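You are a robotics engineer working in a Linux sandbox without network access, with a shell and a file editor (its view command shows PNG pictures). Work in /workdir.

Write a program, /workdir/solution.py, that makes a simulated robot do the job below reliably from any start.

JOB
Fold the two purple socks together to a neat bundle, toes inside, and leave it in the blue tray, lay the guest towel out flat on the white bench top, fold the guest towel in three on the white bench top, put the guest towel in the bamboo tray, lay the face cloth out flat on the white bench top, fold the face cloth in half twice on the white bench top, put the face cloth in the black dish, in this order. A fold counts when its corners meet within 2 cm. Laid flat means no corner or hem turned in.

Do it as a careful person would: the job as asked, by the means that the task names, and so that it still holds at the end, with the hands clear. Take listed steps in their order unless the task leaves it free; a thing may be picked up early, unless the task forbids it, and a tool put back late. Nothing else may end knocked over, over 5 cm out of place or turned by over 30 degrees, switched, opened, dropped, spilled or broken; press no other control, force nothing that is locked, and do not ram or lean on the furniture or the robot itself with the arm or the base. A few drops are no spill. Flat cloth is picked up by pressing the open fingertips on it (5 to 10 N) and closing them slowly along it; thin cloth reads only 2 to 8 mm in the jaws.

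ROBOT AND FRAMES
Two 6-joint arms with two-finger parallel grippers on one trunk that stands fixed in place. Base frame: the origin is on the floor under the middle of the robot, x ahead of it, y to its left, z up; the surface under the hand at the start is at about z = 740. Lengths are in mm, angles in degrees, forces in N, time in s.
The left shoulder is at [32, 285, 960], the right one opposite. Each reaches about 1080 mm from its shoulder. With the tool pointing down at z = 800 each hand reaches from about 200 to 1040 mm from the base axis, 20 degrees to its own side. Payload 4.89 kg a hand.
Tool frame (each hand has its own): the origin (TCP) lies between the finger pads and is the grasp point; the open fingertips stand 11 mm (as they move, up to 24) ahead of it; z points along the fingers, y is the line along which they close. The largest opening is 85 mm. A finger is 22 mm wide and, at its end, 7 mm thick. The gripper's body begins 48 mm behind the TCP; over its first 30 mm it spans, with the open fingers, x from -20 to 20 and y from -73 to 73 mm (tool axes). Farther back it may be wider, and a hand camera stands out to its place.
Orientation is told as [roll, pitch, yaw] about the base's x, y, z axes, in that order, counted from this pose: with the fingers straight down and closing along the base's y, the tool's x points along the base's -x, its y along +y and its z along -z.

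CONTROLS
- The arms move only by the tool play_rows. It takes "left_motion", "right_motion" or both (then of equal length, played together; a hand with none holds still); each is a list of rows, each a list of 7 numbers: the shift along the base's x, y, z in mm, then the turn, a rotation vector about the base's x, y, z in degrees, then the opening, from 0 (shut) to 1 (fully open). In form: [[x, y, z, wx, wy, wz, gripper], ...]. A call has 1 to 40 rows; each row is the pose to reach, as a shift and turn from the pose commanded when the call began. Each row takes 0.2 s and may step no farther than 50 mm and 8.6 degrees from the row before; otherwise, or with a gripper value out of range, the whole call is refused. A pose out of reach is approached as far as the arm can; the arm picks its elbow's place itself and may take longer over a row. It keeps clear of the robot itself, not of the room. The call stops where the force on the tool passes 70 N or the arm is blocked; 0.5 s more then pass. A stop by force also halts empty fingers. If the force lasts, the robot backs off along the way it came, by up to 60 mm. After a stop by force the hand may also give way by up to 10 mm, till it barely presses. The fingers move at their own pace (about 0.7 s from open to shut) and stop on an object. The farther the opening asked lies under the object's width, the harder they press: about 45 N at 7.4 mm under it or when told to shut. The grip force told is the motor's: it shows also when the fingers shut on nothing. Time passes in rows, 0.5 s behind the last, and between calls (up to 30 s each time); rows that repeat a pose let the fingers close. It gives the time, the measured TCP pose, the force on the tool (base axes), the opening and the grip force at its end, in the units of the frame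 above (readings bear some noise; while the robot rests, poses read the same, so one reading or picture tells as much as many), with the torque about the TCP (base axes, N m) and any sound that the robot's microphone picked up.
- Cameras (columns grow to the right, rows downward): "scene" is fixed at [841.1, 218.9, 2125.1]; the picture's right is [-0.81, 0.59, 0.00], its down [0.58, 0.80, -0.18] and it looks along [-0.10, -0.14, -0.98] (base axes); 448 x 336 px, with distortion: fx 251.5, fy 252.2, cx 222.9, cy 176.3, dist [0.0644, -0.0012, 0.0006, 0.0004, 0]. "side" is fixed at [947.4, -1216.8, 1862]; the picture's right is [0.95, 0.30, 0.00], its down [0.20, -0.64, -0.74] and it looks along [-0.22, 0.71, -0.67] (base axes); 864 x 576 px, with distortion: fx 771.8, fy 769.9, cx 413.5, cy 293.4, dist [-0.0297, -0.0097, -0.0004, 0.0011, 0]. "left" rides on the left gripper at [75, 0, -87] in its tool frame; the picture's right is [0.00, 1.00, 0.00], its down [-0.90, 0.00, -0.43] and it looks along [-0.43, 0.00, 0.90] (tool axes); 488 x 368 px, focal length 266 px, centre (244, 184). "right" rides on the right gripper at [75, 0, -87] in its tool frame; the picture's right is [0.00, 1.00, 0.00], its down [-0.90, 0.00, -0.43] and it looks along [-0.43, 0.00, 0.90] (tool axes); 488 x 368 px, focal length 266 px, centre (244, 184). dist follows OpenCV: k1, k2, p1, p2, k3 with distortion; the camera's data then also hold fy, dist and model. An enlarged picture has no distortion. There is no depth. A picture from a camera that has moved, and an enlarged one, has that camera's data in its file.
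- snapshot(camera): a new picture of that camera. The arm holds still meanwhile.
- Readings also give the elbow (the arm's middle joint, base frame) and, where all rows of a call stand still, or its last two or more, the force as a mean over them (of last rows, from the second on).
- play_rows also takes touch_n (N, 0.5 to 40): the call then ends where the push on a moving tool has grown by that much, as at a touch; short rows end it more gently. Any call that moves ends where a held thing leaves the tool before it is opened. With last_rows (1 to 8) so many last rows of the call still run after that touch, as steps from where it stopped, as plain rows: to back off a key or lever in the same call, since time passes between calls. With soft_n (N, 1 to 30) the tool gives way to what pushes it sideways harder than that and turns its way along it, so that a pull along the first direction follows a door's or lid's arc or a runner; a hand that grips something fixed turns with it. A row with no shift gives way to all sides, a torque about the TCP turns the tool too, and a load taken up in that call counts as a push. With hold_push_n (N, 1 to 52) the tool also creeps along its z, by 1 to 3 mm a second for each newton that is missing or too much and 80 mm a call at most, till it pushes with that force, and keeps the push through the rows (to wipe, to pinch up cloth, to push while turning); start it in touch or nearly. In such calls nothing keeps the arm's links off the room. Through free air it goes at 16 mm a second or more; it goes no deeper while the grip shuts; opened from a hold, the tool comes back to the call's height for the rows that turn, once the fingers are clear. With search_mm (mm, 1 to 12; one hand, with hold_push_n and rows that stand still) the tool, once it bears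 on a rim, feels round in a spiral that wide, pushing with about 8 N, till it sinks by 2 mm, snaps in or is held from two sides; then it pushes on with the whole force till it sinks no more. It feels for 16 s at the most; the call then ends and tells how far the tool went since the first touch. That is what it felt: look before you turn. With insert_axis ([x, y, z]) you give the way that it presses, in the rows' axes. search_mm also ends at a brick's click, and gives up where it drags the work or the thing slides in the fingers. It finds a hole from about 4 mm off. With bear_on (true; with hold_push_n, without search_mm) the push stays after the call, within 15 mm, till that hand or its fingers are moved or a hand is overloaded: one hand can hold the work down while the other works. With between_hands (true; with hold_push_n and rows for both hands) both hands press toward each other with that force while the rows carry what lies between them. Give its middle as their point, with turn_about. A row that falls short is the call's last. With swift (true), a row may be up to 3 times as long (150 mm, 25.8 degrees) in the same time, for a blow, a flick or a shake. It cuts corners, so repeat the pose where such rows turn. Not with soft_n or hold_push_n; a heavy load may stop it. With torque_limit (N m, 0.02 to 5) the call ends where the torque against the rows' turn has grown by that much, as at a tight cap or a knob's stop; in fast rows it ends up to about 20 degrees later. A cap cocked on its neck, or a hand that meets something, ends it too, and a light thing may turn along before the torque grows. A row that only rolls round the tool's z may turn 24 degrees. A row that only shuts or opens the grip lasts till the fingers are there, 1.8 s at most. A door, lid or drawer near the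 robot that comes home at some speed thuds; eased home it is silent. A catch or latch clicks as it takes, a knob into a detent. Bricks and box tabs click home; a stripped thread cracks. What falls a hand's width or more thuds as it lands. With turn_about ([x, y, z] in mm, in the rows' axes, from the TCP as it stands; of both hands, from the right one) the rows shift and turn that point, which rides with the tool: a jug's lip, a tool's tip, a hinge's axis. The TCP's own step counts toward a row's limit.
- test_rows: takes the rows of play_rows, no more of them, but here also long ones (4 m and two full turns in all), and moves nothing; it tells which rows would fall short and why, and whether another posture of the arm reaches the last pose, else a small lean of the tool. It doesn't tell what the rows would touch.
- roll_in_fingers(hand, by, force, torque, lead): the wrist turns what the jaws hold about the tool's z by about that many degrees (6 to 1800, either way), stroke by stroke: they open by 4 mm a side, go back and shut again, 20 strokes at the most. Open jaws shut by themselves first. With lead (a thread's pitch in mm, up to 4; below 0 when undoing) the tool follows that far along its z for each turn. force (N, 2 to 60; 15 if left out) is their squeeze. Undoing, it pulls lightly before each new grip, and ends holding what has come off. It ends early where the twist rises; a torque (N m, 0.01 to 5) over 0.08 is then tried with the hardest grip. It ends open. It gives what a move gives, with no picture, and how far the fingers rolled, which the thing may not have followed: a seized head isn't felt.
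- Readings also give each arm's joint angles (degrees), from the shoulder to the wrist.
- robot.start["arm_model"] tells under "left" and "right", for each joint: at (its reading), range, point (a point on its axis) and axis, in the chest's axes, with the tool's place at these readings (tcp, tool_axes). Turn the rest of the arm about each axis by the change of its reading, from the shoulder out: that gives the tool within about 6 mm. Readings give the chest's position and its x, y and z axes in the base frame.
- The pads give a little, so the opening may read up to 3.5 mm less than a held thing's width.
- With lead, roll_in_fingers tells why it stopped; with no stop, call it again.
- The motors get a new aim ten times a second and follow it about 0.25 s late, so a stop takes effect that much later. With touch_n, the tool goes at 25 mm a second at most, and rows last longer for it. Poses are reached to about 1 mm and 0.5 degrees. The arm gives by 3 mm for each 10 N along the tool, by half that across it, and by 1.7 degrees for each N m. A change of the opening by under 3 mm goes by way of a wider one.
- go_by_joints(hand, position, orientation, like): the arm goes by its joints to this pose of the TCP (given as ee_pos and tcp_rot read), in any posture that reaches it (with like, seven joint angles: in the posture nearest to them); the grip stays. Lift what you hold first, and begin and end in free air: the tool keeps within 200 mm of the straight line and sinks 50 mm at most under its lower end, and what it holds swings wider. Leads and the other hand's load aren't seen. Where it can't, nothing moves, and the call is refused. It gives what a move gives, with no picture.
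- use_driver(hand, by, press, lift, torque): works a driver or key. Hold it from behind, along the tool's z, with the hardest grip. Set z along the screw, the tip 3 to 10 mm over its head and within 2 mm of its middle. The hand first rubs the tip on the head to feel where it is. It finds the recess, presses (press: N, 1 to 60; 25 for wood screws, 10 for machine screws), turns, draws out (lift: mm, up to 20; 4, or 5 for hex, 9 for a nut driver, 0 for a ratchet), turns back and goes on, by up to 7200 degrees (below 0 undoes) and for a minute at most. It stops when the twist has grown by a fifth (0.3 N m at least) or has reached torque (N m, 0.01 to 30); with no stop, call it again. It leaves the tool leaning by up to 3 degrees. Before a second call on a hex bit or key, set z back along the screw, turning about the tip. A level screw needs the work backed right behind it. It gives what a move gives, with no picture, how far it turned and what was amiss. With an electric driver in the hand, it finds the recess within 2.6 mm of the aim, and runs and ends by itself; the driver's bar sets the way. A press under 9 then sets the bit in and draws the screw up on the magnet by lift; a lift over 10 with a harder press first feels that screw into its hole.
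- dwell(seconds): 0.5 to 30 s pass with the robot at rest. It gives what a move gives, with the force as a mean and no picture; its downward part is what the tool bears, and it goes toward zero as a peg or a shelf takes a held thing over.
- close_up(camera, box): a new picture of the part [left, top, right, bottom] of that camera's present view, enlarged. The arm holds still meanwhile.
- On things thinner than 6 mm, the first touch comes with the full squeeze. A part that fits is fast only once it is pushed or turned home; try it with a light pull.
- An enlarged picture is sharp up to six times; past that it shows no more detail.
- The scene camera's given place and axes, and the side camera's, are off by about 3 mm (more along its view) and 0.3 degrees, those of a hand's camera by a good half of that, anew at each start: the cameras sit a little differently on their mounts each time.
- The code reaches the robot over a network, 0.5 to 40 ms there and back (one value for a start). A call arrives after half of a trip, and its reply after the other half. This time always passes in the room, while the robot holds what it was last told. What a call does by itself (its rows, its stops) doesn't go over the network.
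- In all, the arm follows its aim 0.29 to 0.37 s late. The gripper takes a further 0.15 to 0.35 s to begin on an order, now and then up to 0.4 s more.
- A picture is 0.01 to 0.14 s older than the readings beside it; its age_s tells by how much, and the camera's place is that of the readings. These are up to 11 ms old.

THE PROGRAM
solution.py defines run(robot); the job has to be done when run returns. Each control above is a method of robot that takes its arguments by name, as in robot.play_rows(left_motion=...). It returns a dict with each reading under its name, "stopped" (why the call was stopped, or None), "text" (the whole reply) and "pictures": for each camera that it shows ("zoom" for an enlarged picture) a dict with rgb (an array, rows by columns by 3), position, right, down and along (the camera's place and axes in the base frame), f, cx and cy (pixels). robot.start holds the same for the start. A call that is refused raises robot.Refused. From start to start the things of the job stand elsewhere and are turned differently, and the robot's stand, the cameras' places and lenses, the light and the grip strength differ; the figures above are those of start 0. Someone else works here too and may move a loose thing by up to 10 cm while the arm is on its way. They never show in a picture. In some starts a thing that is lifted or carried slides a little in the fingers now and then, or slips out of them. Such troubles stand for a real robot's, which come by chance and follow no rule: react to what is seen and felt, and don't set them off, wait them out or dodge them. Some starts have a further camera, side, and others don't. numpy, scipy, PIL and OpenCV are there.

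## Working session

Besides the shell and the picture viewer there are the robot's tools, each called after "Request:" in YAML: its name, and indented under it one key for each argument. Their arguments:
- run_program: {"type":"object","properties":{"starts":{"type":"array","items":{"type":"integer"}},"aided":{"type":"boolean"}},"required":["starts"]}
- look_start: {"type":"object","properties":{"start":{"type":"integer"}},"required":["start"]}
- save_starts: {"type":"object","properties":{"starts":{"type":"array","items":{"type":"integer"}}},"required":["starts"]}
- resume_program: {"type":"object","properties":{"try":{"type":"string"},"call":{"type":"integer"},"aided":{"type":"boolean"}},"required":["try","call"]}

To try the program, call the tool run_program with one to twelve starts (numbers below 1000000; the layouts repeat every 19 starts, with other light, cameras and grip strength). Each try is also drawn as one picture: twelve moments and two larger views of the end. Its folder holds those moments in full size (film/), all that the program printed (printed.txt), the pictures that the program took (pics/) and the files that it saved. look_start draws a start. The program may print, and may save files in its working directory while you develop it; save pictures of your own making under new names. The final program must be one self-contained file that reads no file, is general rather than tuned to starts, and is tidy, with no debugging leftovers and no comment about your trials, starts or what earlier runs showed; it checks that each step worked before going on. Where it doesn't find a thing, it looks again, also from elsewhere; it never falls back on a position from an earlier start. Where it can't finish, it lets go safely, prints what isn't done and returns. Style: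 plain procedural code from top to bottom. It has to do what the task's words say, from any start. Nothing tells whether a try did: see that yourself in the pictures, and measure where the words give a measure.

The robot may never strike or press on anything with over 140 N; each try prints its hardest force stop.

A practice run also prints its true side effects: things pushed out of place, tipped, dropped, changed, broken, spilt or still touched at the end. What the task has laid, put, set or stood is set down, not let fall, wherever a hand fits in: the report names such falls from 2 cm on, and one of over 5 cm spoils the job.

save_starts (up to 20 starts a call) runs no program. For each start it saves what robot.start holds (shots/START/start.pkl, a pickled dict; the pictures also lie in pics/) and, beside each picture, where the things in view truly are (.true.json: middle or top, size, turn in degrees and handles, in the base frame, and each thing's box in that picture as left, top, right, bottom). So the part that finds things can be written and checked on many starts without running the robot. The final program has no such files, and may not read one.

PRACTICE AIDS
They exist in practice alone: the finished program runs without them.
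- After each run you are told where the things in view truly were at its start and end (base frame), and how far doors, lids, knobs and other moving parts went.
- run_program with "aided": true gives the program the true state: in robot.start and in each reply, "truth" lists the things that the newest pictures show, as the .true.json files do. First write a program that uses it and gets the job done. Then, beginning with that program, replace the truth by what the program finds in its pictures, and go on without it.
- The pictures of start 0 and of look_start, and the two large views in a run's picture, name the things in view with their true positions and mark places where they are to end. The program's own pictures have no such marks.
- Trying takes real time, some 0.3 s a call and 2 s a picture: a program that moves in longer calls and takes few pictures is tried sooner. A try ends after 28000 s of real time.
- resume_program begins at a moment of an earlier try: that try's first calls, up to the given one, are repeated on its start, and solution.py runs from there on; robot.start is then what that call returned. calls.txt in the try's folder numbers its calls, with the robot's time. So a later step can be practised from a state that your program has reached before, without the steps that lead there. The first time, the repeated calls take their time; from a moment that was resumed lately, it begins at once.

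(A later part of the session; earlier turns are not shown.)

```bash
cd /workdir; cat src/see.py
```

```text
# ---------------------------------------------------------------- pictures

def project(picture, points):
    d = np.asarray(points, float) - picture['position']
    depth = np.maximum(d @ picture['along'], 1e-3)
    x, y = np.clip(d @ picture['right'] / depth, -9, 9), np.clip(d @ picture['down'] / depth, -9, 9)
    return np.stack([picture['cx'] + picture['f'] * x, picture['cy'] + picture['f'] * y], -1) - 0.5


def balance(picture, hand):
    """Scale a picture's colours so that the bench top is white."""
    rgb = picture['rgb'].astype(np.float32)
    if hand not in S['white']:
        pixels = rgb.reshape(-1, 3)
        grey = pixels.min(1)
        S['white'][hand] = np.median(pixels[grey >= np.percentile(grey, 88)], 0)
    picture['image'] = rgb / S['white'][hand]
    return picture


def photo(hand, low=None, high=None, tag='p'):
    """A picture of the hand's camera: the whole view, or enlarged to the box between two points."""
    if low is None:
        reply = S['robot'].snapshot(camera=hand)
        picture = reply['pictures'][hand]
    else:
        pose = here(hand)
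        frame = axes(pose)
        camera = {'position': pose[:3] + frame @ [75, 0, -87], 'right': frame[:, 1], 'down': frame @ [-0.903, 0, -0.43],
                  'along': frame @ [-0.43, 0, 0.903], 'f': 266, 'cx': 244, 'cy': 184}
        uv = project(camera, [[x, y, z] for x in (low[0], high[0]) for y in (low[1], high[1]) for z in (low[2], high[2])])
        full = np.array([488, 368])
        size = full * np.clip(np.max(np.ptp(uv, axis=0) / full), 0.2, 1)
        corner = np.clip((uv.min(0) + uv.max(0) - size) / 2, 0, full - size)
        reply = S['robot'].close_up(camera=hand, box=[int(v) for v in (*corner, *(corner + size))])
        picture = reply['pictures']['zoom']
    if reply.get('truth'): S['truth'] = reply['truth']  #D
    keep_picture(tag, dict(picture, white=S['white'].get(hand, np.zeros(3))))  #D
    return balance(dict(picture), hand)


def top_view(picture, height=2):
    """The picture as a map of a level plane: one pixel a mm, rows along x, columns along y."""
    plane = np.array([[0, 1, MAP_X], [1, 0, MAP_Y], [0, 0, S['top'] + height]], float)
    plane[:, 2] -= picture['position']
    lens = np.array([[picture['f'], 0, picture['cx'] - 0.5], [0, picture['f'], picture['cy'] - 0.5], [0, 0, 1]])
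    warp = lens @ np.array([picture['right'], picture['down'], picture['along']]) @ plane
    view = cv2.warpPerspective(picture['image'], warp, MAP_SHAPE[::-1], flags=cv2.INTER_LINEAR | cv2.WARP_INVERSE_MAP)
    rows, columns = np.ogrid[:MAP_SHAPE[0], :MAP_SHAPE[1]]
    view[warp[2, 0] * columns + warp[2, 1] * rows + warp[2, 2] <= 0] = 0
    return view


def colour_mask(image, kind, least=None):
    hsv = cv2.cvtColor(cv2.GaussianBlur(image, (0, 0), 0.8), cv2.COLOR_RGB2HSV)
    hue, saturation, value = np.moveaxis(hsv, -1, 0)
    if kind == 'black dish':
        return (value > 0.01) & (value < 0.36) & (saturation < 0.3)
    low, high, pale, dark = COLOURS[kind]
    return (hue > low) & (hue < high) & (saturation > (least or pale)) & (value > dark)


def disc(radius):
    return cv2.getStructuringElement(cv2.MORPH_ELLIPSE, (2 * radius + 1,) * 2)


def blobs(mask, least=300):
    """The connected parts of a mask, without specks and holes, largest first."""
    mask = cv2.morphologyEx(mask.astype(np.uint8), cv2.MORPH_CLOSE, disc(1))
    mask = cv2.morphologyEx(mask, cv2.MORPH_OPEN, disc(1))
    contours = cv2.findContours(mask, cv2.RETR_EXTERNAL, cv2.CHAIN_APPROX_NONE)[0]
    contours = sorted((c for c in contours if cv2.contourArea(c) >= least), key=cv2.contourArea, reverse=True)
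    return [cv2.drawContours(np.zeros_like(mask), [c], 0, 1, -1).astype(bool) for c in contours]


def points_of(mask):
    return np.argwhere(mask) + vec(MAP_X, MAP_Y)


def cells(points):
    index = np.clip(np.round(np.asarray(points) - [MAP_X, MAP_Y]).astype(int), 0, np.array(MAP_SHAPE) - 1)
    return index[..., 0], index[..., 1]


def outline(mask):
    """The mask's border as points 1 mm apart, running anticlockwise."""
    contour = max(cv2.findContours(mask.astype(np.uint8), cv2.RETR_EXTERNAL, cv2.CHAIN_APPROX_NONE)[0], key=len)
    line = gaussian_filter1d(contour[:, 0, ::-1] + vec(MAP_X, MAP_Y), 1.5, axis=0, mode='wrap')
    if np.sum(line[:, 0] * np.roll(line[:, 1], -1) - line[:, 1] * np.roll(line[:, 0], -1)) < 0:
        line = line[::-1]
    line = np.vstack([line, line[:1]])
    run = vec(0, np.cumsum(np.linalg.norm(np.diff(line, axis=0), axis=1)))
    return np.stack([np.interp(np.arange(int(run[-1])), run, line[:, k]) for k in (0, 1)], 1)


def turning(line, span=20):
    """By how many degrees the outline turns outward at each point."""
    before, after = line - np.roll(line, span, 0), np.roll(line, -span, 0) - line
    return wrap(np.degrees(np.arctan2(after[:, 1], after[:, 0]) - np.arctan2(before[:, 1], before[:, 0])))


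def inward_at(line, index, span=28):
    chord = line[(index + span) % len(line)] - line[index - span]
    return unit(perp(chord))


def sharpest_near(line, index, reach=12):
    near = np.arange(index - reach, index + reach + 1) % len(line)
    return int(near[np.argmax(turning(line, 10)[near])])


def corners_of(mask):
    """The outline's corners, each with its flaw: next to 0 for a sharp right angle between straight hems."""
    line = outline(mask)
    turn = turning(line)
    found = []
    for peak in np.nonzero((turn > 35) & (turn == maximum_filter1d(turn, 41, mode='wrap')))[0]:
        index = sharpest_near(line, peak, 6)
        sides, crooked = [], 0
        for way in (1, -1):
            points = line[(index + way * np.arange(7, 50)) % len(line)]
            middle = points.mean(0)
            along = np.linalg.svd(points - middle)[2][0]
            along *= np.sign(along @ (points[-1] - points[0]))
            crooked = max(crooked, np.std((points - middle) @ perp(along)))
            sides.append((middle, along))
        (a, u), (b, v) = sides
        meet = a + u * ((b - a) @ perp(v)) / (u @ perp(v) or 1e-9)
        blunt = np.linalg.norm(line - meet, axis=1).min()
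        angle = np.degrees(np.arccos(np.clip(u @ v, -1, 1)))
        flaw = abs(angle - 90) / 12 + max(0, crooked - 0.4) + min(max(0, blunt - 2.5) / 2, 5)
        found.append({'at': meet if blunt < 5 else line[index], 'inward': inward_at(line, index), 'flaw': flaw, 'index': index})
    return found


def in_order(points):
    """Four corners as [[near left, near right], [far left, far right]]."""
    points = sorted(points, key=lambda p: -p[1])
    return np.array([sorted(side, key=lambda p: p[0]) for side in (points[:2], points[2:])]).swapaxes(0, 1)


def box_of(mask):
    """The corners of the smallest rectangle round a mask."""
    return in_order(cv2.boxPoints(cv2.minAreaRect(np.float32(outline(mask)))).astype(float))


def size_of(box):
    """A box's size along x and along y."""
    return vec(norm(np.mean(box[1] - box[0], 0)), norm(np.mean(box[:, 0] - box[:, 1], 0)))


def placed(shape, fit):
    """Points given in a thing's own axes, as they lie on the bench."""
    along = toward(fit['turn'])
    return fit['middle'] + np.asarray(shape, float) @ np.array([along, fit['mirror'] * perp(along)])


def filled(polygon):
    corners = np.int32((np.asarray(polygon) - [MAP_X, MAP_Y])[:, ::-1] * 16)
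    return cv2.fillPoly(np.zeros(MAP_SHAPE, np.uint8), [corners], 1, shift=4).astype(bool)


def rectangle(size):
    return np.array([(-1, -1), (1, -1), (1, 1), (-1, 1)]) * np.array(size[:2]) / 2


def fit_shape(mask, shape, turns, mirrors=(1,)):
    """Where a shape covers a mask best, and the share of it that is covered."""
    radius = 4 * int(np.linalg.norm(shape, axis=1).max() / 4 + 5)
    field = np.pad(mask.astype(np.float32), radius + 8)

    def best(part, scale, turns, mirror):
        results = []
        for turn in turns:
            corners = (placed(shape, {'middle': radius, 'turn': turn, 'mirror': mirror}) / scale)[:, ::-1]
            stamp = cv2.fillPoly(np.zeros((2 * radius // scale + 1,) * 2, np.uint8), [np.int32(corners * 16)], 1, shift=4)
            stamp = np.float32(2.0 * stamp - cv2.dilate(stamp, disc(12 // scale)))
            _, score, _, where = cv2.minMaxLoc(cv2.matchTemplate(part, stamp, cv2.TM_CCORR))
            results.append((score, where[1] * scale, where[0] * scale, turn, mirror))
        return max(results)

    coarse = cv2.blur(field, (4, 4))[::4, ::4]
    rough = sorted((best(coarse, 4, part, mirror) for mirror in mirrors for part in np.array_split(turns, len(mirrors))), reverse=True)
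    fine = []
    for _, row, column, turn, mirror in rough[:len(mirrors)]:
        row, column = max(row - 8, 0), max(column - 8, 0)
        part = field[row:row + 2 * radius + 17, column:column + 2 * radius + 17]
        score, down, right, turn, mirror = best(part, 1, turn + np.arange(-3, 3.1, 0.75), mirror)
        fine.append((score, row + down - 8, column + right - 8, turn, mirror))
    _, row, column, turn, mirror = max(fine)
    fit = {'middle': vec(row + MAP_X, column + MAP_Y), 'turn': float(turn), 'mirror': mirror}
    fit['share'] = float(np.mean(mask[filled(placed(shape, fit))] > 0))
    return fit


def rim_of(name, margin=0):
    return placed(rectangle(vec(BOXES[name][:2]) + 2 * margin), S[name])


def free_bench():
    """The part of the bench top between the basket and the trays."""
    low, high = S['gap']
    return filled([(S['front'], low), (1200, low), (1200, high), (S['front'], high)])


def on_free_bench(xy, margin=0):
    """Whether a point is on the bench top, with room for the fingers between it and every rim."""
    gaps = (-cv2.pointPolygonTest(np.float32(rim_of(name)), tuple(map(float, xy)), True) for name in BOXES)
    return xy[0] > S['front'] + margin and min(gaps) > 14 + margin


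def can_pinch(hand, xy, margin=8):
    return on_free_bench(xy, margin) and norm(xy - S['shoulder'][hand][:2]) < 1005


def hand_for(xy):
    return 'left' if xy[1] > S['middle'][1] else 'right'


# ---------------------------------------------------------------- looking

def rest_pose(hand):
    return vec(660, 330, S['top'] + 240, 0, 0, 10, 85) if hand == 'left' else vec(660, -390, S['top'] + 240, 0, 0, 0, 85)


def drawn_in(hand, pose):
    """The pose, moved toward the robot as far as the arm and the cabinet need it."""
    while pose[0] > 850 or pose[0] > 600 and arm_plane(hand, pose)[1] > 795:
        pose[0] -= 5
    return in_reach(hand, pose)


def look_pose(hand, xy, height=420):
    """A pose from which the hand's camera sees the bench round a point, most of it along x."""
    side = SIDE[hand]
    return drawn_in(hand, vec(xy[0], xy[1] + side * (0.27 * (height + 87) - 70), S['top'] + height, -90 * side, 0, 0, 85))


def survey_pose(hand, x=745, y=330):
    """A pose from which the left hand's camera sees the trays, the right one's the basket."""
    pose = vec(x, y, S['top'] + 420, 0, 0, 15, 85) if hand == 'left' else vec(x - 45, -y, S['top'] + 420, 0, 0, 0, 85)
    return in_reach(hand, pose)


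def go_alone(hand, pose):
    check(play({hand: [pose], OTHER[hand]: [rest_pose(OTHER[hand])]}), 'the arm was stopped')


def see(hand, xy, radius, height=2, tag='see'):
    picture = photo(hand, vec(xy - radius, S['top']), vec(xy + radius, S['top'] + 20), tag)
    return top_view(picture, height)


def mask_of(view, kind):
    """What shows of a thing on the free bench, or None."""
    parts = [part for part in blobs(colour_mask(view, kind), 1500) if np.sum(part & free_bench()) > 1000]
    return np.any(parts, 0) if parts else None


def look(kind, hand='left', tag='look'):
    """Look down on the free bench; the mask of the thing there, or None."""
    go_alone(hand, look_pose(hand, S['middle']))
    S['view'] = top_view(photo(hand, tag='wide'))
    mask = mask_of(S['view'], kind)
    if mask is None:
        return None
    points = points_of(mask)
    return mask_of(see(hand, (points.min(0) + points.max(0)) / 2, np.ptp(points, axis=0) / 2 + 25, tag=tag), kind)


def look_over(kind, xy, radius, level, tag='over'):
    """Look from straight above a point at a thing that stands about this high; its mask."""
    height = np.clip(2.4 * max(radius), 260, 400)
    go_alone('left', drawn_in('left', vec(xy[0], np.clip(xy[1] - 44, -200, 450), S['top'] + height, -90, 0, 18, 85)))
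    view = see('left', xy, radius, level, tag)
    parts = blobs(colour_mask(view, kind), 1500)
    check(parts, 'cannot find the ' + kind)
    return parts[0]


def strayed(mask):
    """Whether a good part of a thing lies off the free bench."""
    return np.mean(free_bench()[mask]) < 0.7


def search(kind):
    """Look for a thing in the basket, on the trays and last on the free bench; its mask."""
    for hand, pose, anywhere in (('right', look_pose('right', S['basket']['middle'], 380), False), ('left', survey_pose('left'), False),
                                 ('left', look_pose('left', S['middle']), True)):
        go_alone(hand, pose)
        S['view'] = top_view(photo(hand, tag='search'), 25)
        for part in blobs(colour_mask(S['view'], kind) & filled(BENCH), 4000):
            if anywhere or strayed(part):
                return part
    raise Retry('cannot find the ' + kind)


def survey(hands=HANDS):
    """Find the basket, the trays and the free part of the bench between them."""
    for x, y in ((745, 330), (790, 260), (700, 390)):
        play({hand: [survey_pose(hand, x, y) if hand in hands else rest_pose(hand)] for hand in HANDS})
        missing = []
        for hand in hands:
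            picture = photo(hand, tag='survey')
            for name, size in BOXES.items():
                if (name == 'basket') != (hand == 'right'):
                    continue
                view = top_view(picture, size[2])
                mask = np.any([colour_mask(view, kind) for kind in (name, *CONTENTS[name])], 0) & filled(BENCH)
                fit = fit_shape(np.any(blobs(mask) + [mask], 0), rectangle(size), np.arange(-24, 25, 4))
                log(name, fit)  #D
                if fit['share'] > 0.7:
                    S[name] = fit
                else:
                    missing.append(name)
            if hand == 'right' and 'front' not in S:
                bright = np.percentile(top_view(picture, 0)[60:220, 440:700].min(2), 70, axis=1)
                S['front'] = MAP_X + 60 + float(np.argmax(gaussian_filter1d(bright, 2, order=1)))
        if not missing:
            break
    check(all(name in S for name in BOXES), 'cannot find the ' + ' or the '.join(missing))
    S['gap'] = rim_of('basket')[:, 1].max(), min(rim_of(name)[:, 1].min() for name in TRAYS.values())
    S['middle'] = vec(S['front'] + 177, np.mean(S['gap']))
    log('front', S['front'], 'gap', S['gap'])  #D
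```

```bash
cd /workdir; cat src/grip.py src/socks.py
```

```text
# ---------------------------------------------------------------- gripping cloth

def nearest_yaw(inward, near):
    """The yaw next to a given one at which the jaws close along a direction."""
    return near + wrap(heading(inward) + 90 - near, 180)


def edge_grip(edge, inward, near, layers=1, opening=36):
    """A pinch at an edge or corner: the inner finger holds the cloth down, the outer one dips and scoops it up."""
    return {'at': edge + inward * (opening / 2 - 2), 'inward': inward, 'yaw': nearest_yaw(inward, near), 'opening': opening,
            'bite': opening - 4, 'height': 3 * layers, 'tilt': 180 / opening * layers ** 0.5, 'lean': np.zeros(2)}


def top_grip(xy, inward, near, opening):
    """A pinch from above, into a heap or bundle. Next to the wall the hand leans, so that the arm stays off it."""
    lean = vec(0, 24 * (xy[1] > 400))
    inward = vec(1, 0) if lean.any() else inward
    return {'at': xy, 'inward': inward, 'yaw': nearest_yaw(inward, -90 if lean.any() else near), 'opening': opening,
            'height': 60, 'tilt': 0, 'lean': lean}


def grip_pose(hand, grip, height):
    """The pose for a pinch; where the arm has to lean, it keeps both fingertips level if it can."""
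    outward = unit(grip['at'] - S['shoulder'][hand][:2])
    across = perp(grip['inward'])
    way = across * np.sign(across @ outward) if abs(across @ outward) > 0.4 else outward
    for angle in range(50):
        lean = way * angle + grip['inward'] * grip['tilt'] + grip['lean']
        pose = tip_pose(grip['at'], S['top'] + height, grip['yaw'], lean, grip['opening'])
        if arm_plane(hand, raised(pose, -5))[1] < 808:
            break
    return pose


def touch(hand, depth, push=3):
    """Lower the hand till it bears on something."""
    return not play({hand: [raised(here(hand), -depth)]}, step=6, touch_n=push)


def pinch(grips, press=2.3, push=3):
    """Press the open fingertips on the cloth and close them slowly along it."""
    poses = {hand: grip_pose(hand, grip, grip['height'] + 7) for hand, grip in grips.items()}
    ways = {hand: [rest_pose(hand)] * 2 for hand in HANDS if S['opening'][hand] > 0}
    ways.update({hand: [in_reach(hand, raised(pose, 90), 803), pose] for hand, pose in poses.items()})
    check(play(ways), 'the arm was stopped')
    ways = {}
    for hand, grip in grips.items():
        check(touch(hand, grip['height'] + 15, push), 'the fingers felt nothing')
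        now, tip = here(hand), tip_of(hand)
        grip['felt'] = tip[2] + 0.3 * force(hand)[2] - S['top']
        log('touch', hand, tip, force(hand)[2], 'felt', grip['felt'], 'lean', now[4:6])  #D
        z = tip[2] - press + 0.3 * (force(hand)[2] - 2)
        ways[hand] = []
        for k, part in enumerate((0, 0.25, 0.5, 0.75, 1, 1, 1)):
            shift = grip['opening'] * min(part, 0.88) / 2 if grip['tilt'] else 0
            ways[hand].append(tip_pose(tip[:2] + grip['inward'] * shift, z + 0.01 * k + shift * abs(axes(now)[2, 1]),
                                       now[3], now[4:6], grip['opening'] * (1 - part)))
    play(ways)
    if any(S['reply'][hand + '_grasp_force'] < 18 for hand in grips):
        keep(S['robot'].dwell(seconds=0.6))
    for h in grips: log('PINCH', h, 'f', force(h)[2], 'w', width(h), S['reply'][h + '_grasp_force'])  #D
    if not all(holds(hand) for hand in grips):
        let_go({hand: -grip['inward'] * 30 * bool(grip['tilt']) for hand, grip in grips.items()}, 36)
        raise Retry('the fingers shut on nothing')


def let_go(outward, opening=28, rise=1):
    """Open the hands and draw them off over the ends that they held, which lays those out."""
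    ways = {}
    for hand, way in outward.items():
        now, tip = here(hand), tip_of(hand)
        opened = tip_pose(tip[:2], tip[2] + max(0, 0.3 * force(hand)[2]) + 1, now[3], now[4:6], opening)
        away = in_reach(hand, opened + vec(way, rise, 0, 0, 0, 0), 808)
        ways[hand] = [opened, raised(opened, 0.1), raised(opened, 0.2), away, in_reach(hand, raised(away, 70), 803)]
    play(ways, step=[48, 48, 48, 16, 40])


def put_down():
    """Lower whatever the hands still hold onto the free bench, let go, and lift them clear."""
    for hand in sorted(HANDS, key=holds):
        if holds(hand):
            tip, yaw = tip_of(hand), here(hand)[3]
            xy = np.clip(tip[:2], [S['front'] + 130, S['gap'][0] + 130], [860, S['gap'][1] - 130])
            height = max(tip[2] - S['top'], 100)
            play({hand: [tip_at(hand, tip[:2], height, yaw, here(hand)[4:6]), tip_at(hand, xy, height, yaw), tip_at(hand, xy, 40, yaw)]}, 40)
            let_go({hand: np.zeros(2)}, 60)
        pose = here(hand)
        pose[2], pose[6] = max(pose[2], S['top'] + 180), 85
        play({hand: [in_reach(hand, pose), rest_pose(hand)]})


def times_tried(points):
    return sum(np.linalg.norm(points - tried, axis=-1) < 25 for tried in S['tried'][-4:])


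def take_heap(kind, mask, hand=None):
    """Pinch a crumpled thing near its edge, clear of the rims and of the other cloth; the hand that holds it."""
    others = np.any([colour_mask(S['view'], other, 0.45) for other in SIZES if other != kind], 0)
    rims = np.any([filled(rim_of(name)) ^ filled(rim_of(name, -3)) for name in BOXES], 0)
    depth, free, wall = (cv2.distanceTransform(part.astype(np.uint8), cv2.DIST_L2, 5) for part in (mask, ~others, ~rims))
    score = np.minimum(depth, 22) - 0.3 * np.maximum(0, depth - 26) - 0.5 * np.maximum(0, 55 - free) - 0.5 * np.maximum(0, 75 - wall)
    score -= 12 * cv2.GaussianBlur(mask.astype(np.float32), (0, 0), 40)
    points = points_of(mask)
    xy = points[np.argmax(score[mask] - 15 * times_tried(points) - 0.1 * np.maximum(0, points[:, 0] - 950))]
    S['tried'].append(xy)
    hand = hand or hand_for(xy)
    grip = top_grip(xy, perp(unit(points.mean(0) - xy + 0.01)), -20 * SIDE[hand], 36)
    go_alone(hand, grip_pose(hand, grip, 150))
    pinch({hand: grip}, 1.5, 2)
    return hand


def lift(hand, height):
    """A pose above the hand's place, drawn in from the wall and the cabinet."""
    return tip_at(hand, np.minimum(tip_of(hand)[:2], [840, 380]), height, here(hand)[3])


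def fold(grips, targets, under, pull=0, release=28, back=22):
    """Pinch edges and lay them over; targets maps each hand to where its edge ends and the way it then points."""
    pinch(grips)
    ways = {}
    for hand, grip in grips.items():
        edge, outward = targets[hand]
        start, end = tip_of(hand)[:2], edge - outward * grip['bite']
        turn = wrap(heading(outward) - heading(grip['inward']))
        ways[hand] = [tip_at(hand, start, grip['felt'] + 6, grip['yaw'])]
        if pull:
            start = start - grip['inward'] * pull
            ways[hand].append(tip_at(hand, start, grip['felt'] + 12, grip['yaw']))
        rise = 0.4 * norm(end - start) + grip['height']
        arc = (0.08, 0.35 * rise + 10), (0.3, 0.85 * rise + 8), (0.5, rise + 8), (0.75, 0.8 * rise + 10), (0.93, 0.3 * rise + under + 8), (1, under + 5)
        ways[hand] += [tip_at(hand, start + (end - start) * part, height, grip['yaw'] + turn * part, -outward * back * part) for part, height in arc]
    carry(ways, 26)
    log('laid', [tip_of(h) for h in grips], [force(h) for h in grips])  #D
    let_go({hand: targets[hand][1] * 38 for hand in grips}, release)


def share_in(mask, name, margin=0):
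    """The share of a mask that lies within a tray's rim."""
    return float(np.mean(filled(rim_of(name, margin))[mask]))


# ---------------------------------------------------------------- the socks

def find_sock(mask, other=None):
    if other:
        mask = mask * np.where(filled(placed(SOCK, other)), 0.3, 1)
    return fit_shape(mask, SOCK, np.arange(0, 360, 4), (1, -1))


def beyond(sock):
    """How far each place of the map is from a flat sock."""
    return cv2.distanceTransform((~filled(placed(SOCK, sock))).astype(np.uint8), cv2.DIST_L2, 5)


def way_of(fit, direction):
    return placed(direction, fit) - fit['middle']


def sock_grips(sock):
    """Pinches at the inner edge of both ends of a flat sock."""
    ends = sorted((((-150, -77), (0, 1)), ((157, -78), unit([0.3, 1]))), key=lambda end: -placed(end[0], sock)[1])
    return {hand: dict(edge_grip(placed(end, sock), way_of(sock, way), -90 * SIDE[hand]), end=end, way=way)
            for hand, (end, way) in zip(HANDS, ends)}


def effort(sock):
    """How awkward a sock is to lift: next to 0 if the hands stand upright and clear of the rims."""
    return max(norm(grip_pose(hand, grip, 0)[4:6] - grip['inward'] * grip['tilt']) + 30 * (not on_free_bench(grip['at']))
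               for hand, grip in sock_grips(sock).items())


def stack_socks(upper, lower):
    """Lift one sock by its ends, stand its heel on the other one's and tip it over."""
    grips = sock_grips(upper)
    pinch(grips)
    across, back = way_of(lower, [0, 1]), way_of(upper, [0, 1])
    flipped = upper['mirror'] != lower['mirror']
    ways = {}
    for hand, grip in grips.items():
        inward = way_of(lower, grip['way'])
        yaw = grip['yaw'] + wrap(heading(-inward if flipped else inward) - heading(grip['inward']))
        depth = 158 - grip['bite']
        heel = placed(grip['end'], lower) + inward * (grip['bite'] - 2) + across * (depth + S['flip'] * flipped)
        first = tip_of(hand)[:2]
        ways[hand] = [tip_at(hand, first + back * 0.5 * depth, 0.8 * depth, grip['yaw']),
                      tip_at(hand, first + back * 0.6 * depth, depth + 45, grip['yaw']),
                      tip_at(hand, heel + across * 10, depth + 45, yaw)]
        ways[hand] += [tip_at(hand, heel - across * depth * np.sin(angle), 8 + depth * np.cos(angle) - 14 * np.sin(2 * angle), yaw,
                              across * S['sback'] * np.sin(angle)) for angle in np.radians([0, 15, 35, 60, 88])]
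    carry(ways, [36, 36, 36, 16, 16, 24, 24, 24])
    let_go({hand: -across * 38 for hand in HANDS}, 34)


def straighten_sock(mask, part):
    """Take a crumpled sock by an end and trail it along the clearer side of the bench."""
    middle = points_of(part).mean(0)
    corners = [c for c in corners_of(mask) if can_pinch(hand_for(c['at']), c['at'])
               and np.linalg.norm(outline(part) - c['at'], axis=1).min() < 8]
    if corners:
        corner = max(corners, key=lambda c: norm(c['at'] - middle) - 40 * times_tried(c['at']))
        S['tried'].append(corner['at'])
        hand = hand_for(corner['at'])
        pinch({hand: edge_grip(corner['at'], corner['inward'], -60 * SIDE[hand])})
    else:
        hand = take_heap('sock', part)
    rest = points_of(mask & ~part)
    x = S['front'] + (310 if len(rest) > 5000 and rest[:, 0].mean() < S['front'] + 210 else 110)
    yaw, y, side = nearest_yaw([0, 1], here(hand)[3]), S['middle'][1], SIDE[hand]
    path = ((-170, 390), (-150, 350), (110, 70), (165, 10))
    carry({hand: [lift(hand, 390)] + [tip_at(hand, vec(x, y + side * along), height, yaw) for along, height in path]}, [44, 30, 20, 32, 24])
    let_go({hand: vec(0, side * 30)}, 36, 14)


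def pair_socks():
    """Get the socks flat, one on the other; their mask and how they lie."""
    while time_left():
        mask = look('sock', tag='socks')
        check(mask is not None, 'the socks are not on the bench')
        first = find_sock(mask)
        second = find_sock(mask, first)
        outside = beyond(first)
        log('socks', first, second, mask.sum(), outside[mask].max())  #D
        if first['share'] > 0.9 and outside[mask].max() < 36:
            return mask, first
        if min(first['share'], second['share']) > 0.85 and np.mean(outside[filled(placed(SOCK, second))] > 0) > 0.85:
            upper, lower = sorted((first, second), key=lambda sock: max(effort(sock), 2) - sock['middle'][0] / 1000)
            stack_socks(upper, lower)
        else:
            loose = blobs(mask & (outside > 6), 1500) if first['share'] > 0.9 else []
            straighten_sock(mask, (loose or blobs(mask))[0])
    raise Retry('the socks do not lie on each other')


def fold_socks_at(mask, crease, direction, landing, under):
    """Fold over what lies beyond a crease in one direction, so that it points in another; the mask after that."""
    for _ in range(4):
        points = points_of(mask) - crease
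        run = points[np.abs(points @ perp(direction)) < 16] @ direction
        check(len(run), 'the socks have moved')
        flap = np.percentile(run, 99)
        if flap < 45:
            return mask
        edge = crease + direction * flap
        hand = hand_for(edge)
        grip = edge_grip(edge, -direction, 0, 2)
        check(on_free_bench(grip['at']), 'the socks lie against a rim')
        log('fold', hand, edge, flap)  #D
        fold({hand: grip}, {hand: (crease + landing * (flap - 0.6 * under), landing)}, under, release=40)
        mask = look('sock', hand, tag='sfold')
        check(mask is not None, 'the socks are not on the bench')
    raise Retry('the socks do not stay folded')


def bundle_socks():
    """Fold the toes onto the heels, then the legs over them; the bundle's mask and the way it runs."""
    mask, pair = pair_socks()
    foot, leg, along = way_of(pair, [-0.868, -0.497]), way_of(pair, [0.905, -0.425]), way_of(pair, [1, 0])
    heel = placed([-5, 41], pair)
    mask = fold_socks_at(mask, heel + foot * 74, foot, along, 16)
    return fold_socks_at(mask, heel + leg * 68, leg, -along, 28), along


def check_bundle(mask):
    log('bundle', size_of(box_of(mask)), mask.sum())  #D
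    check(size_of(box_of(mask)).max() < 185 and mask.sum() < 23000, 'the bundle has come apart')


def stow_socks(mask, along):
    """Carry the bundle by its middle into the blue tray; where it slips or lands amiss, take it up again."""
    for _ in range(4):
        check_bundle(mask)
        survey(['left'])
        middle, tray = points_of(mask).mean(0), S['blue tray']
        grip = dict(top_grip(middle, perp(along), -80, S['wide']), height=40)
        goal, yaw, lean = tray['middle'] - [0, 8], tray['turn'] - 90, (0, 22)
        try:
            go_alone('left', grip_pose('left', grip, 150))
            pinch({'left': grip}, press=4, push=6)
            carry({'left': [tip_at('left', middle, 125, grip['yaw'], grip['lean']), tip_at('left', goal, 125, yaw, lean),
                            tip_at('left', goal, 45, yaw, lean)]}, [30, 36, 20])
            touch('left', 40, 2)
            log('in tray', tip_of('left'), force('left'))  #D
            let_go({'left': np.zeros(2)}, 80)
            mask = look_over('sock', tray['middle'], vec(130, 130), 25, 'tray')
        except Retry as trouble:
            log('RETRY', trouble)  #D
            put_down()
            mask = look_over('sock', points_of(search('sock')).mean(0), vec(150, 150), 20)
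        log('share', share_in(mask, 'blue tray') * 100)  #D
        if share_in(mask, 'blue tray') > 0.93:
            return check_bundle(mask)
    raise Retry('the socks are not in the blue tray')


def gather_socks():
    """Bring any sock that has left the free bench back onto it."""
    for _ in range(3):
        mask = search('sock')
        if not strayed(mask):
            return
        hand = take_heap('sock', mask)
        carry({hand: [lift(hand, 300)]})
        put_down()
```

```bash
cd /workdir; cat src/flat.py
```

```text
# ---------------------------------------------------------------- laying a cloth out flat

def draw_out(hand, kind, short):
    """Lift the cloth till it hangs free, then draw its lower part along the bench; that part's mask and the hand's height."""
    side, front, y, other = SIDE[hand], S['front'], S['middle'][1], OTHER[hand]
    high = norm(SIZES[kind]) * (0.8 if short else 0.985)
    low = max(high - 370, 80)
    lean = vec(10, -side * 25)
    start, end = vec(front + 80, y - side * 140), vec(front + 320, y + side * 205)
    carry({hand: [lift(hand, 0.75 * high), tip_at(hand, start, high, 0, lean), tip_at(hand, start, high + 1, 0, lean)],
           other: [rest_pose(other)] * 3})
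    carry({hand: [tip_at(hand, start + (end - start) * 0.12, high, 0, lean), tip_at(hand, start + (end - start) * 0.9, low + 15, 0, lean),
                  tip_at(hand, end, low, 0, lean)],
           other: [rest_pose(other), rest_pose(other), look_pose(other, vec(front + 190, y - side * 30), 330)]}, [20, 34, 48])
    mask = mask_of(see(other, vec(front + 190, y - side * 10), 200, 3, 'tip'), kind)
    check(mask is not None, 'the cloth is not on the bench')
    return mask, low


def corner_grip(hand, corner, near=None):
    return edge_grip(corner['at'], corner['inward'], -60 * SIDE[hand] if near is None else near)


def hand_over(hand):
    """The other hand has taken the cloth: this one lets go."""
    shift = vec(-30, -60 * SIDE[hand])
    poses = {h: tip_at(h, tip_of(h)[:2] + shift, 100, here(h)[3], here(h)[4:6]) for h in HANDS}
    carry({h: [poses[h]] for h in HANDS})
    let_go({hand: np.zeros(2)}, 70)
    return OTHER[hand]


def take_far_corners(hand, kind, short):
    """Pass the cloth from hand to hand by its lowest corner, till they hold two opposite ones; the hand that held first, and the span."""
    for passes in range(5):
        mask, height = draw_out(hand, kind, short)
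        held, other = tip_of(hand)[:2], OTHER[hand]
        corners = [c for c in corners_of(mask) if can_pinch(other, c['at']) and norm(c['at'] - held) > 95]
        check(corners, 'no corner shows')
        for corner in corners:
            corner['length'] = norm(corner['at'] - held) + height - 20
        length = max(c['length'] for c in corners)
        long = length > norm(SIZES[kind]) - {'towel': 32, 'cloth': 52}[kind] - 25 * max(0, passes - 2)
        tip = max((c for c in corners if c['length'] > length - (45 if long else 110)), key=lambda c: c['length'] - (8 if long else 25) * c['flaw'])
        log('length', length, tip)  #D
        length = min(tip['length'], norm(SIZES[kind]))
        if long and kind == 'cloth':
            # Held off its corner, a square hangs with one of the two free corners below the other.
            line = outline(mask)
            index = min(((tip['index'] + k) % len(line) for k in (-75, 75)), key=lambda i: line[i][0] - SIDE[other] * line[i][1])
            tip, length = {'at': line[index], 'inward': inward_at(line, index, 20)}, length - 45
        pinch({other: corner_grip(other, tip)})
        if long:
            return hand, length - 72
        hand, short = hand_over(hand), False
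    raise Retry('no corner came to hand')


def stretch(most):
    """Pull the hands apart till the cloth between them is taut; the distance between the grips."""
    ways = {hand: [here(hand) + vec(0, SIDE[hand] * most / 2, 0, 0, 0, 0, 0)] for hand in HANDS}
    taut = not play(ways, step=4, touch_n=2)
    span = norm(tip_of('left') - tip_of('right'))
    log('stretch', taut, span, force('left'), force('right'), width('left'), width('right'))  #D
    check(all(holds(hand) for hand in HANDS), 'the cloth slipped')
    return span


def hold_apart(x, span, height, yaw, back=0, stretch=800):
    """Poses of both hands, either side of the middle of the free bench."""
    return {hand: tip_at(hand, vec(x, S['middle'][1] + SIDE[hand] * span / 2), height, yaw * SIDE[hand], (-back, -15 * SIDE[hand]), 0, stretch)
            for hand in HANDS}


def carry_apart(poses, step=40):
    carry({hand: [pose[hand] for pose in poses] for hand in HANDS}, step)


def spread(kind, span):
    """The hands hold opposite corners: let the other two hang, and trail them on the bench."""
    front, drop = S['front'], 0.8 * SIZES[kind][0]
    carry({hand: [tip_at(hand, tip_of(hand)[:2], max(tip_of(hand)[2] - S['top'], 150), here(hand)[3], here(hand)[4:6]),
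                  hold_apart(front + 60, span, drop + 60, 0)[hand]] for hand in HANDS})
    log('spread', span, force('left'), force('right'))  #D
    low = 95 if span > np.ptp(S['gap']) - 60 else 50
    carry_apart([hold_apart(front + x, span, height, 0) for x, height in ((60, drop + 30), (190, drop - 70), (310, low))], 32)


def take_neighbour(keeper, kind):
    """One hand keeps its corner of the spread cloth, the other takes the next corner along the short hem."""
    hand = OTHER[keeper]
    held = tip_of(keeper)
    spot = vec(held[0] - 20, S['middle'][1] + SIDE[hand] * 130)
    carry({hand: [tip_at(hand, spot, 90, 0), tip_at(hand, spot, 25, 0)]})
    let_go({hand: np.zeros(2)}, 50)
    guess = vec(held[0] - 150, held[1] + SIDE[hand] * 170)
    play({hand: [look_pose(hand, guess + [0, SIDE[hand] * 30], 300)]})
    mask = mask_of(see(hand, guess, 190, 3, 'apex'), kind)
    check(mask is not None, 'the cloth is not on the bench')
    corners = [c for c in corners_of(mask) if 110 < norm(c['at'] - held[:2]) < SIZES[kind][0] + 5 and c['at'][0] < held[0] - 50]
    log('apex', held, corners)  #D
    check(corners, 'the next corner does not show')
    corner = min(corners, key=lambda c: c['at'][0] + 8 * c['flaw'])
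    pinch({hand: corner_grip(hand, corner, -90 * SIDE[hand])})


def lay_down(kind):
    """The hands hold the ends of a short hem: let the cloth hang, then draw it onto the bench."""
    wide, long = SIZES[kind]
    front, length = S['front'], long - 24
    span = min(norm(tip_of('left') - tip_of('right')), 200)
    yaw = 140 if kind == 'towel' else -45
    carry({hand: [tip_at(hand, tip_of(hand)[:2] - [15, 0], 130, here(hand)[3], (0, -15 * SIDE[hand])),
                  hold_apart(front + 90, span, long + 15, yaw)[hand]] for hand in HANDS})
    span = stretch(wide - span) - 6
    end = front + length + (32 if kind == 'towel' else 58)
    way = [(front - 35, length + 40, 0), (front - 35, length - 50, 0), (front + 60, length - 100, 0), (end - 110, 55, 10), (end - 25, 18, 20), (end, 6, 20)]
    carry_apart([hold_apart(x, span, height, yaw, back, 803) for x, height, back in way], [36, 30, 30, 36, 26, 14])
    log('laid', tip_of('left'), tip_of('right'), here('left'), force('left'), force('right'))  #D
    let_go({hand: unit([1, SIDE[hand]]) * 38 for hand in HANDS})


def flat_corners(mask, kind):
    """The four corners of a cloth that lies flat, square and clear on the free bench, or None."""
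    corners = sorted(corners_of(mask), key=lambda c: c['flaw'])[:4]
    if len(corners) < 4 or corners[3]['flaw'] > 2:
        return None
    ring = np.array([c['at'] for c in sorted(corners, key=lambda c: c['index'])])
    box = in_order(ring)
    wide, long = SIZES[kind]
    log('quad', box, np.linalg.norm(ring - np.roll(ring, 1, 0), axis=1), 100 * mask.sum() / wide / long, 100 * np.sum(filled(ring) ^ mask) / mask.sum(), corners[3]['flaw'])  #D
    whole = mask.sum() > 0.96 * wide * long and np.sum(filled(ring) ^ mask) < 0.05 * mask.sum()
    sides = min(map(norm, box[1] - box[0])) > long - 13 and min(map(norm, box[:, 1] - box[:, 0])) > wide - 13
    square = abs(heading(np.mean(box[1] - box[0], 0))) < 10 and box[0, :, 0].max() < S['front'] + 125
    return box if whole and sides and square and all(on_free_bench(corner) for corner in ring) else None


def short_hems(mask, kind):
    """The short hems that lie straight, each as its two corners with the left one first; the clearest hem first."""
    line, wide = outline(mask), SIZES[kind][0]
    corners = [c for c in corners_of(mask) if c['flaw'] < 2.2]
    hems = []
    for a in corners:
        for b in corners:
            length, run = norm(a['at'] - b['at']), (b['index'] - a['index']) % len(line)
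            if wide - 30 < length < wide + 20 and run < 1.06 * length:
                hems.append(sorted((a, b), key=lambda c: -c['at'][1]))
    return sorted(hems, key=lambda hem: sum(c['flaw'] + c['at'][0] / 300 for c in hem) + (hem[1]['at'][1] - hem[0]['at'][1]) / 60)


def take_hem(hems, kind):
    """Pinch both corners of a hem so that they will not be twisted when it is held taut; whether one was at hand."""
    for hem in hems:
        if hem[0]['at'][1] - hem[1]['at'][1] > 130 and all(can_pinch(hand, c['at'], 2) for hand, c in zip(HANDS, hem)):
            log('HEM', hem)  #D
            grips = {}
            for hand, corner, other in zip(HANDS, hem, hem[::-1]):
                near = -90 * SIDE[hand] + wrap(heading(other['at'] - corner['at']) + 90 * SIDE[hand])
                grips[hand] = corner_grip(hand, corner, near + (180 * SIDE[hand] if kind == 'towel' else 0))
            pinch(grips)
            return True
    return False


def drag_hem(hems):
    """Draw a hem by one corner to the middle of the free bench; whether one was at hand."""
    for hem in hems:
        for hand, corner in zip(HANDS, hem):
            goal = vec(np.clip(corner['at'][0], S['front'] + 50, 860), S['middle'][1] + SIDE[hand] * 150)
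            pull = goal - corner['at']
            if can_pinch(hand, corner['at'], 2) and pull[1] * SIDE[hand] > 20 and unit(pull) @ corner['inward'] < 0.2:
                log('DRAG', hand, corner, goal)  #D
                grip = corner_grip(hand, corner)
                pinch({hand: grip})
                start = tip_of(hand)[:2]
                carry({hand: [tip_at(hand, start + pull * part, height, grip['yaw']) for part, height in ((0, 10), (0.5, 16), (1, 7))]}, 20)
                let_go({hand: -corner['inward'] * 38})
                return True
    return False


def take_corner(mask, kind):
    """Pinch the clearest corner, else a fold; the hand that holds it."""
    corners = [c for c in corners_of(mask) if can_pinch(hand_for(c['at']), c['at']) and c['at'][0] < 935]
    if not corners:
        return take_heap(kind, mask)
    corner = min(corners, key=lambda c: c['flaw'] + 3 * times_tried(c['at']))
    S['tried'].append(corner['at'])
    log('corner', corner)  #D
    hand = hand_for(corner['at'])
    pinch({hand: corner_grip(hand, corner)})
    return hand


def put_back(mask):
    """Return the face cloth to the basket, if it has come out with the towel."""
    hand = take_heap('cloth', mask, 'right')
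    spot = np.minimum(S['basket']['middle'], 860)
    carry({hand: [lift(hand, 380), tip_at(hand, spot, 380, 0), tip_at(hand, spot, 50, 0)]})
    let_go({hand: np.zeros(2)}, 60)


def lay_flat(kind):
    """Open a cloth out and lay it on the free bench, as often as it takes; its corners."""
    while time_left():
        mask = look(kind)
        stray = mask_of(S['view'], 'cloth') if kind == 'towel' else None
        if stray is not None:
            put_back(stray)
            continue
        hems = []
        if mask is not None:
            corners = flat_corners(mask, kind)
            if corners is not None:
                log('FLAT')  #D
                S['hem passes'] = 0
                return corners
            if S['hem passes'] < 4 and mask.sum() > 0.56 * np.prod(SIZES[kind]):
                hems = short_hems(mask, kind)
        S['hem passes'] += 1
        if take_hem(hems, kind):
            lay_down(kind)
        elif not drag_hem(hems):
            S['hem passes'] = 0
            hand = take_heap(kind, search(kind)) if mask is None else take_corner(mask, kind)
            keeper, span = take_far_corners(hand, kind, mask is None)
            spread(kind, span)
            take_neighbour(keeper, kind)
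            lay_down(kind)
    raise Retry('it does not lie flat')
```

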